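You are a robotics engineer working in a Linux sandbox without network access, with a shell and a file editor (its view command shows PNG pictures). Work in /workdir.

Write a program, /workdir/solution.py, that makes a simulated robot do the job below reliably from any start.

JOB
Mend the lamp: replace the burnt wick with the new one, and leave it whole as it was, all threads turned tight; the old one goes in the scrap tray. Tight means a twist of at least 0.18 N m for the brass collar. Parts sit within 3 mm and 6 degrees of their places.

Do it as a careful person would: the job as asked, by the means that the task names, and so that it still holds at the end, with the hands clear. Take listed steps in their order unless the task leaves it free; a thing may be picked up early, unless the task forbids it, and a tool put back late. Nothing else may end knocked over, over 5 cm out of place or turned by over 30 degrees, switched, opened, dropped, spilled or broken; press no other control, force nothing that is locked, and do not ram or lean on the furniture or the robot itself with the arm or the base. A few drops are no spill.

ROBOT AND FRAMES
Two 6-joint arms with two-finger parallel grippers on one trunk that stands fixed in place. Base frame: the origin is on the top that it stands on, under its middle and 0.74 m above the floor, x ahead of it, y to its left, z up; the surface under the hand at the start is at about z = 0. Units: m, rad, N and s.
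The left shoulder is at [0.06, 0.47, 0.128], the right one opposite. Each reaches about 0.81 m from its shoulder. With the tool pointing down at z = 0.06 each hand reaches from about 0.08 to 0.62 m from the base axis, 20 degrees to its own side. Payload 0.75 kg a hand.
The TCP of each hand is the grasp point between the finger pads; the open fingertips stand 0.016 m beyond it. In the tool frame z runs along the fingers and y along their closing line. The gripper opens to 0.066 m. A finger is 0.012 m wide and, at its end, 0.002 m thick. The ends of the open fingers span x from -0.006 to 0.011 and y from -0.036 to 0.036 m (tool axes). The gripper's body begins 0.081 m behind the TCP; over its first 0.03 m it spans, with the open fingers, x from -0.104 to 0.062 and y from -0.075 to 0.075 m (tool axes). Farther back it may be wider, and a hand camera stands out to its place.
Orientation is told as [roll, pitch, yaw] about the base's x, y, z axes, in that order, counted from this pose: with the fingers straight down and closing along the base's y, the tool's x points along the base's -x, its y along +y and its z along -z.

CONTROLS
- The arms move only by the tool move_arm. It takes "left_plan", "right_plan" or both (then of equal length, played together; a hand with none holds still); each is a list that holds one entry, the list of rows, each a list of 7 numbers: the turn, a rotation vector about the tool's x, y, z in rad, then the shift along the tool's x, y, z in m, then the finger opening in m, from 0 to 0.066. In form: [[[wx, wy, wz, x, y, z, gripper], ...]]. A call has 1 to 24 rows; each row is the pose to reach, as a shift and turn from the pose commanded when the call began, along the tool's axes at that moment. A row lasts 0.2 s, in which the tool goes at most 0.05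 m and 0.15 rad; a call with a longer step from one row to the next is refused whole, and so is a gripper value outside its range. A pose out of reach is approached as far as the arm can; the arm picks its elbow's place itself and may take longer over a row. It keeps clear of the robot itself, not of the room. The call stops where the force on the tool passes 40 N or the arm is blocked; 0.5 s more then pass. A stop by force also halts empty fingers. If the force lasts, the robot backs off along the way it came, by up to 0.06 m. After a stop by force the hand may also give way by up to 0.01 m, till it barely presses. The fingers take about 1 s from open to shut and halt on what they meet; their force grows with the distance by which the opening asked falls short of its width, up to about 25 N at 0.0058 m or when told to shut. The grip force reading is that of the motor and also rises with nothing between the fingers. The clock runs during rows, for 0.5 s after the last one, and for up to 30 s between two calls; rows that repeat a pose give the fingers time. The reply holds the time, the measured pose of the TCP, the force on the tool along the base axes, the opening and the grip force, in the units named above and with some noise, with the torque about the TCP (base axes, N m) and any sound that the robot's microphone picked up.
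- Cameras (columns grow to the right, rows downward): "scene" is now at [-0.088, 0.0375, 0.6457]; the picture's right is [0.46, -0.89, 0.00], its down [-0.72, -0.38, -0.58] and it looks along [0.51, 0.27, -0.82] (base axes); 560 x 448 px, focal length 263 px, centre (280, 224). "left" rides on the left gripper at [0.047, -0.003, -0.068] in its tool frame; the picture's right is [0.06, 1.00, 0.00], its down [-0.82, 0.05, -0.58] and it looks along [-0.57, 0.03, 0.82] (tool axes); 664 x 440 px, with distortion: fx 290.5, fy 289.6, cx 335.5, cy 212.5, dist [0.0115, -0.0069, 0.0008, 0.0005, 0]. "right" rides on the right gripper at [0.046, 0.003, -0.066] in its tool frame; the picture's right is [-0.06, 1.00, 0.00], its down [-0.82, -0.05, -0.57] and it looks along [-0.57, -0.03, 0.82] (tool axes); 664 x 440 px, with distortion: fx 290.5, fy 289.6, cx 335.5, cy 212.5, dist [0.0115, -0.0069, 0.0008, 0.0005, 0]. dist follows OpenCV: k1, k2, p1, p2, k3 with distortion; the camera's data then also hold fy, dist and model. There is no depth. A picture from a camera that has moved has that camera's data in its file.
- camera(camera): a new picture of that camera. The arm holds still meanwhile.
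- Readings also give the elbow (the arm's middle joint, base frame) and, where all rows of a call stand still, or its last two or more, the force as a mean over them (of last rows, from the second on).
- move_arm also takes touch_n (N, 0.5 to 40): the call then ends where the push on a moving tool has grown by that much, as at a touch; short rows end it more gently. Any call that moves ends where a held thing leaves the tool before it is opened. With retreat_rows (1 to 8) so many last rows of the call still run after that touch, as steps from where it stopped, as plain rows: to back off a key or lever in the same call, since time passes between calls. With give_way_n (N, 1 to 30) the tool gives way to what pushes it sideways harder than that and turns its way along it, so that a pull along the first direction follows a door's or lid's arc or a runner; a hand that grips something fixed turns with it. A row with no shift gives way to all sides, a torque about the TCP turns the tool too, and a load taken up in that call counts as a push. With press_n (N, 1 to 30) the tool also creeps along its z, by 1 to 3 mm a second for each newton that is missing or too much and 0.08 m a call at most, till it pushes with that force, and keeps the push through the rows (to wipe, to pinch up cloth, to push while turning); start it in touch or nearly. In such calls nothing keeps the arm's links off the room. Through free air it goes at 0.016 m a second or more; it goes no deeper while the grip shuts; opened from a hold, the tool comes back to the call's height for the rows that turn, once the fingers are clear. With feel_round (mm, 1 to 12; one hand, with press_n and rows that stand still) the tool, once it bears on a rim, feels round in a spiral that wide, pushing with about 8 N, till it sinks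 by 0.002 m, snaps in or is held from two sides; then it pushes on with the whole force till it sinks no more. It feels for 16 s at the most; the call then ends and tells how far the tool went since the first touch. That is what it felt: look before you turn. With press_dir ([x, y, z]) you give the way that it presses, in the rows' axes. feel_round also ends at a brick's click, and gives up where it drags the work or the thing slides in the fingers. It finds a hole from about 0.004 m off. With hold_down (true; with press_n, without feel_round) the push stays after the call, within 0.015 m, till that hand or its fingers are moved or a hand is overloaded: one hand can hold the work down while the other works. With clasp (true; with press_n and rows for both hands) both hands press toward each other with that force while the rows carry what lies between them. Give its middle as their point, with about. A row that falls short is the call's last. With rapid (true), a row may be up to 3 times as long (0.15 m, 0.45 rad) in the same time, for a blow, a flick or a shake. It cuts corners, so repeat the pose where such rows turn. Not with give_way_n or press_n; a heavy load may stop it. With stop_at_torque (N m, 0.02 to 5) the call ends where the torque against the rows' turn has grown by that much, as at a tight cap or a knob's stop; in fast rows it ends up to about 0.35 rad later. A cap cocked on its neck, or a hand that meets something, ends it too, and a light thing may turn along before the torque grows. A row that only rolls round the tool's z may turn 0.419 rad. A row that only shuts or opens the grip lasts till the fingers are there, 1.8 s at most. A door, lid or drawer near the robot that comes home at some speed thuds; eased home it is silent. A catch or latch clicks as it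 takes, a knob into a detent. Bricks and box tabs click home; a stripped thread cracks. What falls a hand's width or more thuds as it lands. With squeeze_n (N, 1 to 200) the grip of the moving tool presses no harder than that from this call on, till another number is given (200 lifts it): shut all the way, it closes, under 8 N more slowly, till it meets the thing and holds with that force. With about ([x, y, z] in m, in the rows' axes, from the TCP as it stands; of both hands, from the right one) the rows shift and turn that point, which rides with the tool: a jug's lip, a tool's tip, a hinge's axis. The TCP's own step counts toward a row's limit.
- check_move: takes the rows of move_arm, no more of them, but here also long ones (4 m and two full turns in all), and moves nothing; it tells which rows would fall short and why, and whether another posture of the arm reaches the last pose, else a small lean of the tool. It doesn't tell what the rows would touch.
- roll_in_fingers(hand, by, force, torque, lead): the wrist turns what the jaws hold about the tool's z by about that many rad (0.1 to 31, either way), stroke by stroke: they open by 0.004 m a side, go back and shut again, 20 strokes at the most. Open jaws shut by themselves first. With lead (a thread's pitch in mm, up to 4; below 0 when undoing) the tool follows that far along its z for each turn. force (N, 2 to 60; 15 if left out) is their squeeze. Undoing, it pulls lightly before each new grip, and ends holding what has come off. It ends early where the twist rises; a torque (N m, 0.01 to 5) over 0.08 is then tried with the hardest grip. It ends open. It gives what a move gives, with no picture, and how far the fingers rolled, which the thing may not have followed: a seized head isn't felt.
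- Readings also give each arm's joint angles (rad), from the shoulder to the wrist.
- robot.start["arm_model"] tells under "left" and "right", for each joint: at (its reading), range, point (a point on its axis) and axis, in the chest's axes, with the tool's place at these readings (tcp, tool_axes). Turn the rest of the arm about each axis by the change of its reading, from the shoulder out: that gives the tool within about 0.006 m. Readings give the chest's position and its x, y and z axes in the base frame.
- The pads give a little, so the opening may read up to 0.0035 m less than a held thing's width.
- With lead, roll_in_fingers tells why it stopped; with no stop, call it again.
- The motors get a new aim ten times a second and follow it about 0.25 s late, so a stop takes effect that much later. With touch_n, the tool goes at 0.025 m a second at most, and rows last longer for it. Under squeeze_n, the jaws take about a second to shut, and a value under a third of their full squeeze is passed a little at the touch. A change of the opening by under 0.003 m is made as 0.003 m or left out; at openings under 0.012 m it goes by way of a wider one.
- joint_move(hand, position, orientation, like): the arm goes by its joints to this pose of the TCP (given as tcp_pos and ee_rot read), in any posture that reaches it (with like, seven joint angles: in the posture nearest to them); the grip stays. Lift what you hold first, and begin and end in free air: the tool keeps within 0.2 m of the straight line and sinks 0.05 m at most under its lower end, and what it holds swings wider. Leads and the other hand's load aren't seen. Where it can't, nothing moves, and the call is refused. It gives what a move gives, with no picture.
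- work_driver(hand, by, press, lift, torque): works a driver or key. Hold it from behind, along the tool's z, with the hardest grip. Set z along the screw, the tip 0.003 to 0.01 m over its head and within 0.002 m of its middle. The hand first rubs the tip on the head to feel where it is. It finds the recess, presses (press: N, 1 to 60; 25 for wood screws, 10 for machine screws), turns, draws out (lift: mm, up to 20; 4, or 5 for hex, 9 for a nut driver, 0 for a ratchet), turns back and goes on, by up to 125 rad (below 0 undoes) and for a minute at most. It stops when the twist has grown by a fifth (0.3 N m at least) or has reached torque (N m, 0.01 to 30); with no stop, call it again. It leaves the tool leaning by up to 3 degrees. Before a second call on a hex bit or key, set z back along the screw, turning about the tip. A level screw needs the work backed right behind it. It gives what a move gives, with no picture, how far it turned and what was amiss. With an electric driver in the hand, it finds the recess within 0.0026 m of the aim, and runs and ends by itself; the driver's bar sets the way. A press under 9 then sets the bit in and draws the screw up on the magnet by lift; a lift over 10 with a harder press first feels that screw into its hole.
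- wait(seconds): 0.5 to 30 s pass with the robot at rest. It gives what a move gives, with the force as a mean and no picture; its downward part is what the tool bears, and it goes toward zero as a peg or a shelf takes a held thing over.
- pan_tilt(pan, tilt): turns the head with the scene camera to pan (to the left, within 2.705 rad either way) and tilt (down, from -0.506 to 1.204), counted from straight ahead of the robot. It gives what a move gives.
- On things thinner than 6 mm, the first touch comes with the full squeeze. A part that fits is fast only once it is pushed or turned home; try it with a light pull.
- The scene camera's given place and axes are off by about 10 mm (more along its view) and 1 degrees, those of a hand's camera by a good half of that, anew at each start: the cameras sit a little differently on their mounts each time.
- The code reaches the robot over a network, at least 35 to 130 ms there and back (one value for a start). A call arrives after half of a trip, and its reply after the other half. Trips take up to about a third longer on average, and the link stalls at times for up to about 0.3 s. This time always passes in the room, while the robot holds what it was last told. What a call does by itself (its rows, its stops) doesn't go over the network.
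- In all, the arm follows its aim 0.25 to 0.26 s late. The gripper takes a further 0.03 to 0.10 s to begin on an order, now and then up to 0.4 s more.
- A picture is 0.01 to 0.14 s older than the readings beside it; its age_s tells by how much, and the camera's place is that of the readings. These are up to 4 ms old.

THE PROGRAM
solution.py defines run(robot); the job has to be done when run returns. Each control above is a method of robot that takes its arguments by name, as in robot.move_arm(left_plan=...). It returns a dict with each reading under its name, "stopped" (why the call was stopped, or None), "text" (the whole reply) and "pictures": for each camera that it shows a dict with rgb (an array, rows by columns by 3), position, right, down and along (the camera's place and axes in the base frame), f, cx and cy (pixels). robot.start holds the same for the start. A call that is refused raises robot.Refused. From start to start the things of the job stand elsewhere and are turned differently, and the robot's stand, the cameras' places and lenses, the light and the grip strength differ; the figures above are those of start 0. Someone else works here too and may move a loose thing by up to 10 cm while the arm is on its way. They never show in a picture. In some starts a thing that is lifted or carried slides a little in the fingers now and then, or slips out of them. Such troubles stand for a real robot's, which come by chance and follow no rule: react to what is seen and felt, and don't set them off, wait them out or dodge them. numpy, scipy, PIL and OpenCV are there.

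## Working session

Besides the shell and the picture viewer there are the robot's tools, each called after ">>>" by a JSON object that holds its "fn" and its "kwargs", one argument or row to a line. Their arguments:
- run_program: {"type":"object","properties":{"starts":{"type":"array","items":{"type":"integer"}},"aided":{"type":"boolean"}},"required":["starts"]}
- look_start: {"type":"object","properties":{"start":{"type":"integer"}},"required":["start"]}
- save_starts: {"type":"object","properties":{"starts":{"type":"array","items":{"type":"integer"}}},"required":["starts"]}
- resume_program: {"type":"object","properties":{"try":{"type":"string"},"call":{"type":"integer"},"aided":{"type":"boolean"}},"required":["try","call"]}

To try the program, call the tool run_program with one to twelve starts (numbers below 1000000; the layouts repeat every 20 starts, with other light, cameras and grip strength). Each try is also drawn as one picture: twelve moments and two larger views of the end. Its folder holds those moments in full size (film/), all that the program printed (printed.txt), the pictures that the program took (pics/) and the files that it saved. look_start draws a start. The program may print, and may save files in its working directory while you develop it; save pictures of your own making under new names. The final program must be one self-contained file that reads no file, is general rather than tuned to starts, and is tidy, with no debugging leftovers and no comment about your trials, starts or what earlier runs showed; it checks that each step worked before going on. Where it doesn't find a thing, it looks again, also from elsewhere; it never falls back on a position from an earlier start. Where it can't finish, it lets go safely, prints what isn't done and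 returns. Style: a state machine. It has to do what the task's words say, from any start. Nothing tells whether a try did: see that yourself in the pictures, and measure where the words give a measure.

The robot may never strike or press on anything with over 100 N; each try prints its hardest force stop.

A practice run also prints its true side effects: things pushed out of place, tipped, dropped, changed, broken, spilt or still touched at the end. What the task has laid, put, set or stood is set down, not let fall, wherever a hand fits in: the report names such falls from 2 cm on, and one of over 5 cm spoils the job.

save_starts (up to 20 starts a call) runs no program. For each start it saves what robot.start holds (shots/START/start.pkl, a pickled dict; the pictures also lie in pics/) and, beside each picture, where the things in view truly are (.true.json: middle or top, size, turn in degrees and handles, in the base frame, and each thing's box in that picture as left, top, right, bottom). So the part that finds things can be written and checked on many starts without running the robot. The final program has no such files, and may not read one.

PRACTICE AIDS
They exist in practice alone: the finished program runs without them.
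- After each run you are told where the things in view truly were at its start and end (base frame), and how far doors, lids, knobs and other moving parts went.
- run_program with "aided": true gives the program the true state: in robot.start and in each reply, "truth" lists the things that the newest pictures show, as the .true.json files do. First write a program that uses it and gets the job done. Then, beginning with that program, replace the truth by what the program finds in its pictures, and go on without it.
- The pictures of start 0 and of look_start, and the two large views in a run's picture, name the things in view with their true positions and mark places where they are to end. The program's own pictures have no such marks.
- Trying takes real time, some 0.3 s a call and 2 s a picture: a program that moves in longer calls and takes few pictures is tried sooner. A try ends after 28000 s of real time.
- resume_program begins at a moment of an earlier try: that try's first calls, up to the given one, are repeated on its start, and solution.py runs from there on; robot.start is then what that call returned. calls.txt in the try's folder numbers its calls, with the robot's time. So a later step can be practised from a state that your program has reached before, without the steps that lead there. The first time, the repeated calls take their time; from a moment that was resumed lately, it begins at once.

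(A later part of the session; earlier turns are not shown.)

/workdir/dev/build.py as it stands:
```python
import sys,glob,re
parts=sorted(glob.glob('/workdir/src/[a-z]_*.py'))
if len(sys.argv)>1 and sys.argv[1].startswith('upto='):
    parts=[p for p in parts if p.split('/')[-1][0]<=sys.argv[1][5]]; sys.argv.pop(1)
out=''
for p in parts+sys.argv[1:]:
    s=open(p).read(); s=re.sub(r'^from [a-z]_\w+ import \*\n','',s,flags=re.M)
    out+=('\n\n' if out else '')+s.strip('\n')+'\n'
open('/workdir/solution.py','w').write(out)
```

```bash
cd /workdir; wc -l src/*.py dev/dbg.py dev/build.py; cat src/d_hand.py
```

```text
  435 src/a_vision.py
   54 src/b_shapes.py
   56 src/c_kin.py
  210 src/d_hand.py
  573 src/e_job.py
   91 dev/dbg.py
    9 dev/build.py
 1428 total
from c_kin import *


OPEN = 0.066
STIFFNESS = np.array([125.0, 160.0])  # of shoulder and elbow, N m per rad


class Trouble(Exception):
    """A step did not go as it should. Thing is what has to be looked for anew."""

    def __init__(self, message, thing=None):
        super().__init__(message)
        self.thing = thing


class Hand:
    """One arm with its gripper and camera. Poses are true ones, as far as the
    arm's joint offsets are known from what its camera has seen."""

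    def __init__(self, robot, side):
        self.robot, self.side = robot, side
        self.chain = Chain(robot.start, side)
        self.offsets = np.zeros(6)
        self.sightings, self.era = [], 0
        self.take(robot.start)
        self.command = self.chain.forward(self.angles - self.friction(self.read)[0])[0]
        self.doubt = np.full(6, 0.01 ** 2)  # variance of each joint's command
        self.opening = self.gap
        self.fingers = self.mount = None  # the tool in the camera's axes: as first seen, and as refitted
        self.part = None                  # what the hand holds
        self.grip = self.load = None      # its pose in the camera's axes: as it was taken, and as last seen

    def take(self, reply):
        self.reply = reply
        self.read = tool_pose(reply, self.side)
        self.gap = reply[self.side + "_finger_gap"]
        self.force = np.array(reply[self.side + "_ft_force"])
        self.torque = np.array(reply[self.side + "_wrist_torque"])
        angles = np.array(reply[self.side + "_joint angles"])[self.chain.used]
        solved = self.chain.solve(self.read, angles)
        self.angles = angles if solved is None else solved

    @property
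    def pose(self):
        return self.chain.forward(self.angles + self.offsets)[0]

    @property
    def camera(self):
        return self.pose @ self.mount.inv

    @property
    def held(self):
        """The held part's pose in the tool's axes."""
        return self.mount.inv @ self.load

    @property
    def spin(self):
        return self.angles[5]

    @property
    def bearing(self):
        """The upward push on the tool that the friction of shoulder and elbow does not explain."""
        _, J, joints = self.chain.forward(self.angles)
        levers = np.cross(J[3:, 1:3].T, joints[4] - joints[1:3])
        friction = STIFFNESS * self.friction(self.read)[1][1:3]
        return ((levers @ self.force + friction) / np.minimum(levers[:, 2], -0.1)).max()

    def upright(self, at, spin=0.0):
        """The tool pointing down at a point, facing away from the shoulder but for spin."""
        away = np.asarray(at) - self.chain.shoulder
        return Pose(turn(UP * (np.arctan2(away[1], away[0]) + spin)) @ TOOL_DOWN, at)

    def spin_of(self, pose):
        facing = self.upright(pose.p).R[:, 1]
        return np.arctan2(np.cross(facing, pose.R[:, 1])[2], facing @ pose.R[:, 1])

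    def radius(self, place):
        return np.linalg.norm((place - self.chain.shoulder)[:2])

    def ceiling(self, place):
        """How high the tool gets there, pointing down, with the elbow still bent."""
        return np.sqrt(max(0.6 ** 2 - self.radius(place) ** 2, 0)) - 0.07

    def friction(self, pose):
        """How far each joint sags behind its command, and how far it may stick to either side."""
        reach = self.radius(pose.p)
        return (np.array([0, 0.042 * reach - 0.0035, 0.007, 0, 0, 0]),
                np.array([0.003, 0.0228 * reach + 0.0022, 0.008, 0.0025, 0.004, 0.003]))

    def move(self, *goals, step=0.03, free=True, **options):
        """Go along straight lines through the goals, each joint's command leading by its
        friction. What is missed in free air is made up for in later moves."""
        here, start = self.pose, self.angles + self.offsets
        angles, reached, heading, commands = start, start, np.zeros(6), []
        for goal in goals:
            whole = twist(here, goal)
            count = max(1, int(np.ceil(max(np.linalg.norm(whole[:3]) / step, np.linalg.norm(whole[3:]) / 0.12))))
            for k in range(1, count + 1):
                pose = twisted(here, whole * k / count)
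                angles = self.chain.solve(pose, angles)
                if angles is None:
                    raise Trouble(f"a pose is out of the {self.side} arm's reach")
                heading = np.where(np.abs(angles - reached) > 0.001, np.sign(angles - reached), heading)
                reached = np.where((angles - reached) * heading > 0, angles, reached)
                sag, play = self.friction(pose)
                aim = reached - self.offsets - sag + play * heading
                commands.append(self.chain.forward(aim)[0])
            here = goal
        self.follow(commands, **options)
        if free:
            surprise = self.angles + self.offsets - reached
            LOG(self, surprise, heading, reached - start, len(commands))  # DEV
            self.doubt += 0.0005 ** 2 + min(0.006 * np.linalg.norm((reached - start)[:5]), 0.004) ** 2
            self.doubt += np.maximum(np.abs(surprise) - 0.005, 0) ** 2
            gain = self.doubt / (self.doubt + 0.002 ** 2) * ((heading != 0) | (np.abs(surprise) > 0.005))
            self.doubt *= 1 - gain
            self.command = self.chain.forward(aim + gain * surprise)[0]

    def relax(self):
        """Stay in place with no joint pushing."""
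        self.move(self.pose, free=False)

    def press(self, depth):
        self.move(self.pose.shifted(-UP * depth), free=False)

    def follow(self, commands, **options):
        poses, last = [], self.command
        for command in commands:
            whole = twist(last, command)
            count = max(1, int(np.ceil(max(np.linalg.norm(whole[:3]) / 0.048, np.linalg.norm(whole[3:]) / 0.145))))
            poses += [twisted(last, whole * k / count) for k in range(1, count + 1)]
            last = command
        for first in range(0, len(poses), 24):
            if not self.send(poses[first:first + 24], **options):
                raise Trouble(f"the {self.side} arm stopped: {self.reply['stopped']}")

    def send(self, commands, **options):
        """One call. Tells whether it ran to its end."""
        steps = [self.command.inv @ command for command in commands]
        rows = [np.r_[turn_of(step.R), step.p, self.opening].round(7).tolist() for step in steps]
        self.take(self.robot.move_arm(**{self.side + "_plan": [rows]}, **options))
        self.command = commands[-1]
        if self.reply["stopped"]:
            self.command, self.doubt = self.read, np.full(6, 0.006 ** 2)
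        if self.part and not self.part.fills(self.gap):
            part, self.part = self.part, None
            raise Trouble(f"the {part.name} slipped out of the fingers", part)
        return not self.reply["stopped"]

    def settle(self, goal, within=0.001, step=0.02):
        """Go to a pose and correct until the readings show it."""
        for _ in range(4):
            self.move(goal, step=step)
            miss = twist(self.pose, goal)
            if max(np.linalg.norm(miss[:2]), abs(miss[2]) / 2, np.linalg.norm(miss[3:5]) / 10) < within:
                break

    def roll(self, spin, step=0.4, **options):
        """Turn the last joint alone toward that reading, for one call."""
        by = np.clip(spin - self.spin, -24 * step, 24 * step)
        count = max(1, int(np.ceil(abs(by) / step - 1e-6)))
        return self.send([self.command @ Pose(turn(-UP * by * k / count)) for k in range(1, count + 1)], **options)

    def open(self, gap=OPEN):
        self.part, self.opening = None, gap
        self.send([self.command])

    def shut(self, part):
        self.relax()
        self.opening = 0.0
        self.era += 1
        self.send([self.command], squeeze_n=part.squeeze)
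        if not part.fills(self.gap):
            raise Trouble(f"the fingers missed the {part.name}", part)

    def look(self):
        picture = Picture(self.robot.camera(camera=self.side)["pictures"][self.side])
        if self.mount is None:
            fit = find_fingers(picture, picture.pose.inv @ self.read, self.gap)
            if fit.support < 0.6:
                raise Trouble("the hand's camera does not show the fingers")
            self.fingers = self.mount = fit.pose
        for block in finger_blocks(self.gap):
            picture.cover(self.fingers(block))
        picture.slot = self.fingers, self.gap
        return picture

    def calibrate(self, name, seen, tilt_error):
        """Refit the joint offsets and the camera's mount to all the things that were
        seen upright on the table. Within one era a thing has not moved."""
        tool, J, _ = self.chain.forward(self.angles)
        thing = tool @ self.fingers.inv @ seen
        point = thing(UP * 0.06)
        turns = np.r_[J[3:].T, tool.R.T[:2], np.zeros((2, 3))]
        shifts = np.r_[J[:3].T, np.zeros((2, 3)), tool.R.T[:2]] + np.cross(turns, point - tool.p)
        self.sightings.append(((name, self.era), self.angles[:5], np.c_[shifts, np.cross(turns, thing.axis)[:, :2]].T,
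                               np.r_[UP * 0.06 - point, -thing.axis[:2]], tilt_error))
        names = sorted({sighting[0] for sighting in self.sightings})
        spreads = np.array([0.01, 0.02, 0.03, 0.06, 0.06, 0.03, 0.008, 0.008, 0.0005, 0.0005])
        rows = [np.c_[np.diag(1 / spreads), np.zeros((10, 2 * len(names) + 1))]]
        for name, angles, slopes, misses, tilt_error in self.sightings:
            places = np.zeros((5, 2 * len(names)))
            places[[0, 1], 2 * names.index(name) + np.arange(2)] = -1
            errors = np.r_[0.001, 0.001, 0.0015, tilt_error, tilt_error]
            errors *= 1 + 2 * np.linalg.norm(angles - self.angles[:5])
            rows.append(np.c_[slopes, places, misses] / errors[:, None])
        rows = np.vstack(rows)
        x = np.linalg.lstsq(rows[:, :-1], rows[:, -1], rcond=None)[0]
        self.offsets = x[:6]
        self.mount = self.fingers @ Pose(turn([*x[6:8], 0]), [*x[8:10], 0]).inv
```

```bash
cd /workdir; cat src/e_job.py | head -420
```

```text
from d_hand import *


# --------------------------------------------------------------------- job

class Part:
    """A part of the lamp. Its foot is at seat when it is fitted, and begins to go in at
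    entry. The TCP holds it at hold above its foot, where it is width wide."""

    def __init__(self, name, shape, seat, entry, hold, width, opening, squeeze):
        self.name, self.shape, self.seat, self.entry = name, shape, seat, entry
        self.hold, self.width, self.opening, self.squeeze = hold, width, opening, squeeze
        self.model = Stack((shape, 0))
        self.across = 0.0 if shape is COLLAR else 0.0025  # where along the tool's x its axis lies

    def fills(self, gap):
        return -0.007 < gap - self.width < 0.004


BURNT = Part("burnt wick", OLD_WICK, 0.072, 0.100, 0.052, 0.015, 0.040, 200)
FRESH = Part("new wick", NEW_WICK, 0.072, 0.100, 0.052, 0.015, 0.040, 200)
RING = Part("brass collar", COLLAR, 0.091, 0.127, 0.020, 0.056, OPEN, 200)
CAP = Part("flame cone", CONE, 0.107, 0.130, 0.032, 0.035, 0.050, 200)
GLASS = Part("glass chimney", CHIMNEY, 0.107, 0.122, 0.120, 0.037, OPEN, 18)
WHOLE = [FRESH, RING, CAP, GLASS]

PITCH = 0.002
THREAD = 0.006      # how far the collar rises until it is free
STROKE = 2.6        # the wrist turns between this and its opposite
TIGHT = 0.28        # the twist to be read, well over the 0.18 N m asked
TABLE = np.array([0.25, 0.05, 0.0])
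RESTS = {"left": np.array([0.24, 0.46, 0.28]), "right": np.array([0.28, -0.44, 0.28])}
FLAT = np.array([1.0, 1.0, 0.0])


def gripper_points(gap):
    """Points that fill the gripper, in the tool's axes."""
    body = np.mgrid[-0.104:0.07:13j, -0.075:0.075:11j, -0.11:-0.075:2j].reshape(3, -1).T
    blades = [a + np.linspace(0, 1, 4)[:, None] * (b - a) for block in finger_blocks(gap) for a, b in zip(block, block[3:])]
    return np.vstack([body, *blades])


def outline(hand):
    """Points that fill the gripper and what it holds, in the tool's axes."""
    points = gripper_points(max(hand.gap, hand.opening))
    return np.r_[points, hand.held(hand.part.shape.hull)] if hand.part else points


def standing(pose, height):
    """An upright pose that shares with the given one its point at that height."""
    return Pose(p=pose(UP * height) - UP * height)


class Mender:
    def __init__(self, robot):
        self.robot = robot
        self.left, self.right = Hand(robot, "left"), Hand(robot, "right")
        self.lamp = self.tray = self.scene = None
        self.fitted = [BURNT, RING, CAP, GLASS]
        self.loose = {}
        self.rise = 0.0
        self.scrapped = self.tight = self.askew = False

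    # ---- what stands where

    def seat(self, part):
        return part.seat + self.rise * (part is RING)

    def top(self):
        return max([BASE.height] + [self.seat(part) + part.shape.height for part in self.fitted])

    def missing(self):
        known = [*self.fitted, *self.loose, self.left.part, self.right.part]
        return [part for part in [BURNT] + WHOLE if part not in known]

    def wanted(self):
        """The part that is to be put in its place next."""
        if BURNT in self.fitted or self.fitted == WHOLE:
            return None
        return WHOLE[len(self.fitted)] if self.scrapped else BURNT

    def obstacles(self, but=None):
        """Upright cylinders: place, radius and height."""
        things = [(np.zeros(3), 0.06, 0.05), (self.tray, 0.09, 0.025), (self.lamp, 0.066, 0.015), (self.lamp, 0.051, 0.1)]
        things += [(self.lamp, part.shape.radius, self.seat(part) + part.shape.height) for part in self.fitted]
        for part, pose in self.loose.items():
            if part is not but:
                top = pose(part.shape.hull)[:, 2].max()
                things += [(pose(UP * z), part.shape.radius, top) for z in np.linspace(0, part.shape.height, 4)]
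        return [thing for thing in things if thing[0] is not None]

    def clearance(self, points, but=None):
        """How near the points come to the things, the head's mast or the leaflet's side of the table."""
        least = min((0.385 + 0.5 * points[:, 2] - points[:, 0]).min(), np.hypot(*points.T[:2]).min() - 0.03)
        for place, radius, top in self.obstacles(but):
            least = min(least, np.maximum(np.hypot(*(points - place).T[:2]) - radius, points[:, 2] - top).min())
        return least

    def floor(self, pose, points, margin):
        """The least height of the TCP at which the points pass over all within margin of them."""
        points = pose(points) - UP * pose.p[2]
        height = 0.045 - points[:, 2].min()
        for place, radius, top in self.obstacles():
            near = np.hypot(*(points - place).T[:2]) < radius + margin
            height = max(height, top + 0.015 - points[near, 2].min(initial=1))
        return height

    def travel(self, hand, goal):
        """Go up, across and down to a pose, over all that stands between."""
        here, points = hand.pose, outline(hand)
        whole = twist(here, goal)
        if np.linalg.norm(whole[:2]) > 0.015 or np.linalg.norm(whole[3:]) > 0.5:
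            first, last = hand.spin_of(here), hand.spin_of(goal)
            leans = [turn_of(hand.upright(pose.p, spin).R.T @ pose.R) for pose, spin in ((here, first), (goal, last))]
            count = int(np.ceil(max(np.linalg.norm(whole[:2]) / 0.028, (abs(last - first) + 0.3) / 0.11)))
            way = [hand.upright(here.p + k * whole[:3], first + k * (last - first)) @ Pose(turn(leans[0] + k * (leans[1] - leans[0])))
                   for k in np.linspace(0, 1, count + 1)]
            cruise = max(self.floor(pose, points, 0.04) for pose in way)
            heights = [max(self.floor(pose, points, 0.025), min(max(cruise, pose.p[2]), hand.ceiling(pose.p))) for pose in way]
            way = [pose.shifted(UP * (height - pose.p[2])) for pose, height in zip(way, heights)]
            if way[0].p[2] > here.p[2] + 0.003:
                hand.move(way[0], step=0.02)
            hand.move(*way[1:], step=0.04)
        if np.linalg.norm(twist(hand.pose, goal)) > 0.004:
            hand.move(goal, step=0.02)

    def stand_aside(self, hand):
        if np.linalg.norm(hand.pose.p - RESTS[hand.side]) > 0.08:
            self.travel(hand, hand.upright(RESTS[hand.side]))

    def grasp_pose(self, hand, part, pose, spin):
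        tool = hand.upright(pose(UP * part.hold), spin)
        return tool.shifted(-part.across * tool.R[:, 0])

    def best_spin(self, hand, part, pose):
        """The wrist's turn that leaves most room round a part on the table."""
        def merit(spin):
            room = self.clearance(self.grasp_pose(hand, part, pose, spin)(gripper_points(part.opening)), part)
            return min(room, 0.025) - 0.004 * abs(spin)

        return max(np.linspace(-2.4, 2.4, 13), key=merit)

    def within_reach(self, hand, place, radius=0.54):
        """Whether a hand works well there, with its forearm clear of the head's mast."""
        arm, mast = (place - hand.chain.shoulder)[:2], -hand.chain.shoulder[:2]
        share = np.clip(mast @ arm / (arm @ arm), 0, 1)
        return 0.17 < np.linalg.norm(arm) < radius and np.linalg.norm(mast - share * arm) > 0.12

    def hand_for(self, place):
        """The hand that works at a place. The other one makes way."""
        nearer = self.left.radius(place) < self.right.radius(place)
        hand, other = (self.left, self.right) if nearer or self.within_reach(self.left, place) else (self.right, self.left)
        self.stand_aside(other)
        return hand

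    def vantage(self, hand, place):
        """A pose from which the hand's camera looks down on a place."""
        away = unit((place - hand.chain.shoulder) * FLAT)
        at = hand.chain.shoulder * FLAT + away * np.clip(hand.radius(place) - 0.015, 0.17, 0.51)
        return hand.upright(at + UP * min(0.27, hand.ceiling(at)))

    def free_spot(self, part, hands):
        """A bare place near the lamp with room for the part and for the hands round it."""
        places, colour, shown = plan_view(self.scene, self.scene.pose, TABLE + [0, 0.1, 0], 0.3, 0.0)
        tint = np.linalg.norm(colour[..., 1:] - np.median(colour[shown], 0)[1:], axis=2)
        taken = places[shown & (cv2.blur(tint, (3, 3)) > 14)]
        taken = taken[np.linalg.norm(taken - self.lamp, axis=1) > 0.12]
        best = (-np.inf, None)
        for x in np.arange(0.12, 0.33, 0.02):
            for y in np.arange(-0.14, 0.26, 0.02):
                spot = Pose(p=[x, self.lamp[1] + y, 0])
                if not all(self.within_reach(hand, spot.p) for hand in hands):
                    continue
                room = [self.clearance(self.grasp_pose(hand, part, spot, 0)(gripper_points(part.opening)), part) for hand in hands]
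                room.append(self.clearance(spot(part.shape.hull), part) - 0.015)
                room.append(np.linalg.norm(taken - spot.p, axis=1).min(initial=1) - part.shape.radius)
                if part is GLASS and FRESH in self.loose:
                    room.append(np.linalg.norm(self.loose[FRESH].p - spot.p) - 0.17)
                merit = min(*room, 0.03) - 0.05 * np.linalg.norm(spot.p - self.lamp) + 0.02 * y * (len(hands) == 1)
                best = max(best, (merit, spot), key=lambda choice: choice[0])
        return best[1]

    # ---- looking

    def overlook(self, pan=None, tilt=None):
        if pan is not None:
            self.robot.pan_tilt(pan=pan, tilt=tilt)
        return Picture(self.robot.camera(camera="scene")["pictures"]["scene"])

    def overviews(self):
        """Pictures from the head: as it stands, then turned to either side."""
        yield self.overlook()
        for pan, tilt in ((0.0, 1.0), (0.9, 0.9), (-0.6, 1.0), (0.45, 0.95)):
            yield self.overlook(pan, tilt)

    def sightings(self, picture, camera, part, centre, radius):
        """Poses on the table, away from the things that are known, at which a part seems to be."""
        known = [(self.lamp, 0.07)] + [(pose(UP * other.shape.height / 2), 0.03) for other, pose in self.loose.items()]
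        found = []
        for fit in search(picture, camera, part.model, [Pose()], centre, radius):
            pose = camera @ fit.pose
            middle = pose(UP * part.shape.height / 2)
            if fit.merit > 0.35 and middle[0] < 0.42 and all(np.linalg.norm((middle - at)[:2]) > near for at, near in known):
                found.append(Pose(p=pose.p * FLAT))
        return found

    def spot(self, hand, picture, model, guess, least):
        """Find an upright thing on the table: where it was, else round about."""
        doubt = 1 if hand.sightings else 2.5
        fit = locate(picture, model, hand.camera.inv @ guess, 0.005 * doubt, 0.025 * doubt, 0.012 * doubt)
        if fit.merit < least + 0.1:
            others = search(picture, hand.camera, model, [Pose()], guess.p, 0.13)[:2]
            fit = max([fit] + [locate(picture, model, other.pose, 0.005 * doubt, 0.025 * doubt) for other in others],
                      key=lambda fit: fit.merit)
        found = hand.camera @ fit.pose
        if fit.merit < least or abs(found.p[2]) > 0.012 * doubt or angle(found.axis, UP) > 0.08 * doubt:
            return None
        if np.linalg.norm(found.p - guess.p) > 0.008:
            hand.era += 1
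        return fit.pose

    def see_lamp(self, picture):
        hand = self.left
        screens = [(part.shape, self.seat(part)) for part in self.fitted]
        seen = self.spot(hand, picture, Stack((BASE, 0), screens=screens), Pose(p=self.lamp), 0.45)
        if seen is None:
            raise Trouble("the lamp is not where it was", "lamp")
        hand.calibrate("lamp", seen, 0.006)
        self.lamp = standing(hand.camera @ seen, 0.08).p

    def see_fitted(self, picture, part):
        """The pose of a part in the lamp."""
        screens = [(BASE, -self.seat(part))]
        screens += [(other.shape, self.seat(other) - self.seat(part)) for other in self.fitted if other is not part]
        guess = self.left.camera.inv @ Pose(p=self.lamp + UP * self.seat(part))
        fit = locate(picture, Stack((part.shape, 0), screens=screens), guess, 0.003, 0.03)
        if fit.merit < 0.42:
            raise Trouble(f"the {part.name} is not seen in the lamp", part)
        pose = self.left.camera @ fit.pose
        if part is RING:
            self.rise = pose.p[2] - self.lamp[2] - RING.seat
        return pose

    def examine(self, part):
        picture = self.left.look()
        self.see_lamp(picture)
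        return self.see_fitted(picture, part)

    def see_loose(self, hand, part):
        seen = self.spot(hand, hand.look(), part.model, self.loose[part], 0.45)
        if seen is None:
            raise Trouble(f"the {part.name} is not where it was", part)
        hand.calibrate(part.name, seen, 0.015)
        self.loose[part] = standing(hand.camera @ seen, part.hold)
        return self.loose[part]

    def see_load(self, hand):
        """Measure how the part sits in the fingers. Gives the picture with the part left out."""
        picture, part = hand.look(), hand.part
        kept = refine(picture, part.model, hand.grip, hand.grip, UP * part.hold, 0.0006, 0.006, (2, 1.5, 1, 1))
        slid = locate(picture, part.model, hand.grip, 0.004, 0.08)
        if slid.support > max(kept.support + 0.08, 0.45):
            hand.grip = hand.load = slid.pose
        elif kept.support > 0.4:
            hand.load = kept.pose
        picture.cover(hand.load(part.shape.hull))
        picture.slot = None
        return picture

    # ---- handling

    def reach_for(self, hand, part):
        """Bring the open fingers round a part, looking again at each step."""
        def sight():
            return self.see_loose(hand, part) if part in self.loose else standing(self.examine(part), part.hold)

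        pose = self.loose[part] if part in self.loose else Pose(p=self.lamp + UP * self.seat(part))
        over = part.shape.height - part.hold + 0.03 + 0.02 * (part is RING and part in self.fitted)
        hand.opening = OPEN
        for lift in (over + 0.02 * (part is not GLASS), over, over, over):
            spin = self.best_spin(hand, part, pose) if part in self.loose else 0.0
            self.travel(hand, self.grasp_pose(hand, part, pose, spin).shifted(UP * lift))
            pose = sight()
            if np.linalg.norm(twist(hand.pose, self.grasp_pose(hand, part, pose, spin))[:2]) < 0.004:
                break
        else:
            raise Trouble(f"the hand does not come to rest over the {part.name}")
        hand.opening = part.opening
        hand.settle(self.grasp_pose(hand, part, pose, spin).shifted(UP * (over - 0.008)), 0.002)
        hand.move(self.grasp_pose(hand, part, pose, spin), step=0.008)
        for _ in range(3):
            pose = sight()
            miss = twist(hand.pose, self.grasp_pose(hand, part, pose, spin))
            if np.linalg.norm(miss[:2]) < 0.0015 and abs(miss[2]) < 0.002:
                break
            if np.linalg.norm(miss[:3]) > 0.008:
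                raise Trouble(f"the {part.name} has moved")
            hand.settle(self.grasp_pose(hand, part, pose, spin))
        return pose

    def grasp(self, hand, part):
        pose = self.reach_for(hand, part)
        hand.shut(part)
        middle = hand.pose.inv(pose(UP * part.hold)) * [1, 0, 1]
        hand.part = part
        hand.grip = hand.load = hand.mount @ Pose(hand.pose.R.T, middle + hand.pose.R.T @ -UP * part.hold)

    def placing(self, hand, foot, spin=0.0):
        """The tool's pose that stands the held part upright with its foot there."""
        R = hand.upright(foot, spin).R
        R = swing(R @ hand.held.axis, UP) @ R
        return Pose(R, foot - R @ hand.held.p)

    def lower(self, hand, goal, beyond, push=3.5):
        """Go down toward the goal and that far beyond, in short steps, until the load
        bears. Gives how far above the goal that was, or None."""
        height = hand.pose.p[2] - goal.p[2]
        while height > -beyond:
            height -= 0.0015 if height < 0.004 or hand.bearing > 2 else 0.003
            hand.move(goal.shifted(UP * height), step=0.005, free=False)
            above = hand.pose.p[2] - goal.p[2]
            if hand.bearing > push and above - height > 0.0005 or above - height > 0.005:
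                return above
        return None

    def let_go(self, hand):
        """Ease off, open the fingers and rise clear of the part."""
        part, pose = hand.part, hand.pose
        hand.relax()
        hand.open(part.opening)
        hand.move(pose.shifted(UP * (part.shape.height - part.hold + 0.035)), step=0.01)
        hand.opening = OPEN

    def stand(self, hand, foot):
        """Stand the held part on the table or in the tray."""
        part = hand.part
        spin = self.best_spin(hand, part, Pose(p=foot))
        self.travel(hand, self.placing(hand, foot + UP * 0.035, spin))
        self.see_load(hand)
        hand.move(self.placing(hand, foot + UP * 0.009, spin), step=0.008)
        if self.lower(hand, self.placing(hand, foot, spin), 0.025) is None:
            raise Trouble(f"nothing bears the {part.name}")
        self.loose[part] = standing(hand.pose @ hand.held, part.hold)
        self.let_go(hand)
        self.see_loose(hand, part)

    def draw_out(self, part):
        hand = self.left
        self.fitted.remove(part)
        self.askew = False
        hand.move(hand.pose.shifted(UP * (self.lamp[2] + self.top() + 0.015 - (hand.pose @ hand.held).p[2])), step=0.008)

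    def line_up(self, height, spin, nudge):
        """Bring the held part's foot onto the lamp's axis, but for nudge, at that height."""
        hand = self.left
        for _ in range(4):
            self.see_lamp(self.see_load(hand))
            foot = (hand.pose @ hand.held).p
            if np.linalg.norm((foot - self.lamp - nudge)[:2]) < 0.0012:
                break
            level = max(height, foot[2] - self.lamp[2] - 0.004)
            hand.settle(self.placing(hand, self.lamp + nudge + UP * level, spin), 0.0008)
        hand.move(self.placing(hand, self.lamp + nudge + UP * height, spin), step=0.005)

    def wind_up(self, spin):
        """Roll the open fingers round the collar to the start of a stroke, centre them and grip."""
        hand = self.left
        hand.roll(spin)
        for _ in range(3):
            goal = self.grasp_pose(hand, RING, standing(self.examine(RING), RING.hold), spin)
            miss = twist(hand.pose, goal)
            if np.linalg.norm(miss[:2]) < 0.0012 and abs(miss[2]) < 0.0025:
                break
            if np.linalg.norm(miss[:3]) > 0.012:
                raise Trouble("the lamp has moved")
            hand.settle(goal, 0.0008)
        hand.shut(RING)

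    def twist_felt(self):
        """The twist that the left hand gives in the tightening sense, as a mean at rest."""
        self.left.send([self.left.command] * 3)
        return self.left.torque[2]

    # ---- states

    def decide(self):
        if self.lamp is None or self.tray is None:
            return self.survey
        if self.right.part:
            return self.pass_on
        if self.left.part:
            return self.scrap if self.left.part is BURNT else self.fit if self.left.part is self.wanted() else self.park
        if self.missing():
            return self.seek
        if BURNT in self.fitted or self.askew:
            return self.unscrew if self.fitted[-1] is RING else self.lift_off
        if RING in self.fitted and not self.tight:
            return self.tighten
        return self.pick_up if self.wanted() else self.finish

    def survey(self):
        """Find the lamp, the tray and the new wick from the head."""
        for hand in (self.right, self.left):
            if abs(hand.pose.p[1]) < 0.28:
                hand.move(hand.upright([*RESTS[hand.side][:2], hand.pose.p[2]]))
        model = Stack((BASE, 0), *[(COLLAR, RING.seat)] * (RING in self.fitted))
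        for picture in self.overviews():
            if self.lamp is None:
                fits = search(picture, picture.pose, model, [Pose()], TABLE, 0.33)
                if fits and fits[0].merit > 0.46:
                    self.lamp, self.scene = (picture.pose @ fits[0].pose).p * FLAT, picture
            if self.tray is None:
                self.tray = find_red(picture, picture.pose, TABLE + [0, 0.2, 0], 0.4)
            if self.lamp is not None and self.tray is not None:
                break
        else:
            raise Trouble("the lamp or the scrap tray is not in sight")
        if FRESH in self.missing():
            for pose in self.sightings(self.scene, self.scene.pose, FRESH, TABLE, 0.33)[:1]:
                self.loose[FRESH] = pose
```

```bash
cd /workdir; cat src/e_job.py | tail -n +421
```

```text
        return self.decide

    def seek(self):
        raise Trouble("a part is missing")

    def lift_off(self):
        part = self.fitted[-1]
        self.stand_aside(self.right)
        self.grasp(self.left, part)
        self.draw_out(part)
        return self.decide

    def unscrew(self):
        hand = self.left
        self.reach_for(hand, RING)
        for _ in range(7):
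            self.wind_up(-STROKE)
            if self.rise < 0.001:
                self.loosen()
            hand.roll(STROKE, 0.25)
            self.examine(RING)
            if self.rise > THREAD - 0.0008:
                start = hand.pose
                hand.move(start.shifted(UP * 0.004), step=0.002, free=False)
                pose = self.examine(RING)
                if self.rise > THREAD + 0.0018:
                    hand.part = RING
                    hand.grip = hand.load = hand.camera.inv @ pose
                    self.draw_out(RING)
                    hand.roll(0.0, 0.25)
                    return self.decide
                hand.move(start, free=False)
            hand.open()
        raise Trouble("the collar does not come off")

    def loosen(self):
        """Turn the gripped collar a little, pressing the lamp down until it stays behind."""
        hand = self.left
        for depth in (0.002, 0.005, 0.008):
            hand.press(depth)
            hand.roll(hand.spin + 0.15, 0.04)
            if self.twist_felt() > -0.2:
                hand.relax()
                return
        raise Trouble("the lamp turns with its collar")

    def park(self):
        self.stand(self.left, self.free_spot(self.left.part, [self.left]).p)
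        return self.decide

    def scrap(self):
        hand = self.left
        self.travel(hand, self.vantage(hand, self.tray))
        tray = find_red(self.see_load(hand), hand.camera, self.tray, 0.22)
        if tray is None:
            raise Trouble("the scrap tray is not where it was", "tray")
        self.tray = tray
        self.stand(hand, tray + UP * 0.004)
        self.scrapped = True
        return self.decide

    def pick_up(self):
        part = self.wanted()
        hand = self.hand_for(self.loose[part].p)
        self.grasp(hand, part)
        del self.loose[part]
        hand.move(hand.pose.shifted(UP * 0.025), step=0.008)
        return self.decide

    def pass_on(self):
        self.stand(self.right, self.free_spot(self.right.part, [self.left, self.right]).p)
        self.stand_aside(self.right)
        return self.decide

    def fit(self):
        hand, part = self.left, self.left.part
        spin, seat = STROKE * (part is RING), part.seat + THREAD * (part is RING)
        self.travel(hand, self.placing(hand, self.lamp + UP * (self.top() + 0.016), spin))
        self.line_up(self.top() + 0.006, spin, np.zeros(3))
        for nudge in 0.0015 * np.array([[0, 0, 0], [0, 0, 0], [1, 0, 0], [-1, 0, 0], [0, 1, 0], [0, -1, 0]]):
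            self.line_up(part.entry + 0.004, spin, nudge)
            above = self.lower(hand, self.placing(hand, self.lamp + nudge + UP * seat, spin), 0.008)
            if above is None:
                raise Trouble(f"nothing bears the {part.name}")
            if above < 0.0025:
                break
            hand.move(hand.pose.shifted(UP * max(part.entry + 0.008 - seat - above, 0.005)), step=0.005)
        else:
            raise Trouble(f"the {part.name} does not go in")
        self.fitted.append(part)
        if part is RING:
            self.rise, self.tight = THREAD, False
            hand.relax()
            hand.open()
            return self.tighten
        self.let_go(hand)
        pose = self.examine(part)
        miss = pose(UP * part.shape.height / 2) - self.lamp - UP * (seat + part.shape.height / 2)
        self.askew = np.linalg.norm(miss[:2]) > 0.0026 or miss[2] > 0.002 or angle(pose.axis, UP) > 0.075
        return self.decide

    def tighten(self):
        hand = self.left
        if np.linalg.norm(hand.pose.p - self.lamp - UP * (self.seat(RING) + RING.hold)) > 0.008:
            self.reach_for(hand, RING)
        for _ in range(8):
            self.wind_up(STROKE)
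            hand.press(0.0025)
            idle = self.twist_felt()
            slack = 2 * np.pi * (self.rise - 0.0008) / PITCH
            running = slack < 0.5 or hand.roll(max(hand.spin - slack, -STROKE), 0.25, stop_at_torque=0.2)
            while running and hand.spin > 0.1 - STROKE:
                running = hand.roll(-STROKE, 0.05, stop_at_torque=0.18)
            if not running:
                self.tight = self.pull_up(idle)
            hand.open()
            if self.tight:
                self.examine(RING)
                self.tight = self.rise < 0.001
            if self.tight:
                hand.roll(0.0)
                hand.move(hand.pose.shifted(UP * 0.05), step=0.01)
                return self.decide
        raise Trouble("the collar does not come tight")

    def pull_up(self, idle):
        """Turn the seated collar in small steps, pressing the lamp down, until it takes the twist."""
        hand = self.left
        hand.press(0.003)
        for _ in range(12):
            hand.send([hand.command @ Pose(turn(UP * 0.015))])
            if self.twist_felt() - min(idle, 0) > TIGHT + max(idle, 0):
                return True
        return False

    def finish(self):
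        for hand in (self.left, self.right):
            self.stand_aside(hand)
        print("The lamp is whole again with its new wick, and the burnt one is in the scrap tray.")

    def recover(self, trouble):
        return None


def run(robot):
    job = Mender(robot)
    state = job.survey
    while state:
        try:
            state = state()
        except (Trouble, robot.Refused) as trouble:
            print("Trouble:", trouble)
            state = job.recover(trouble)
```

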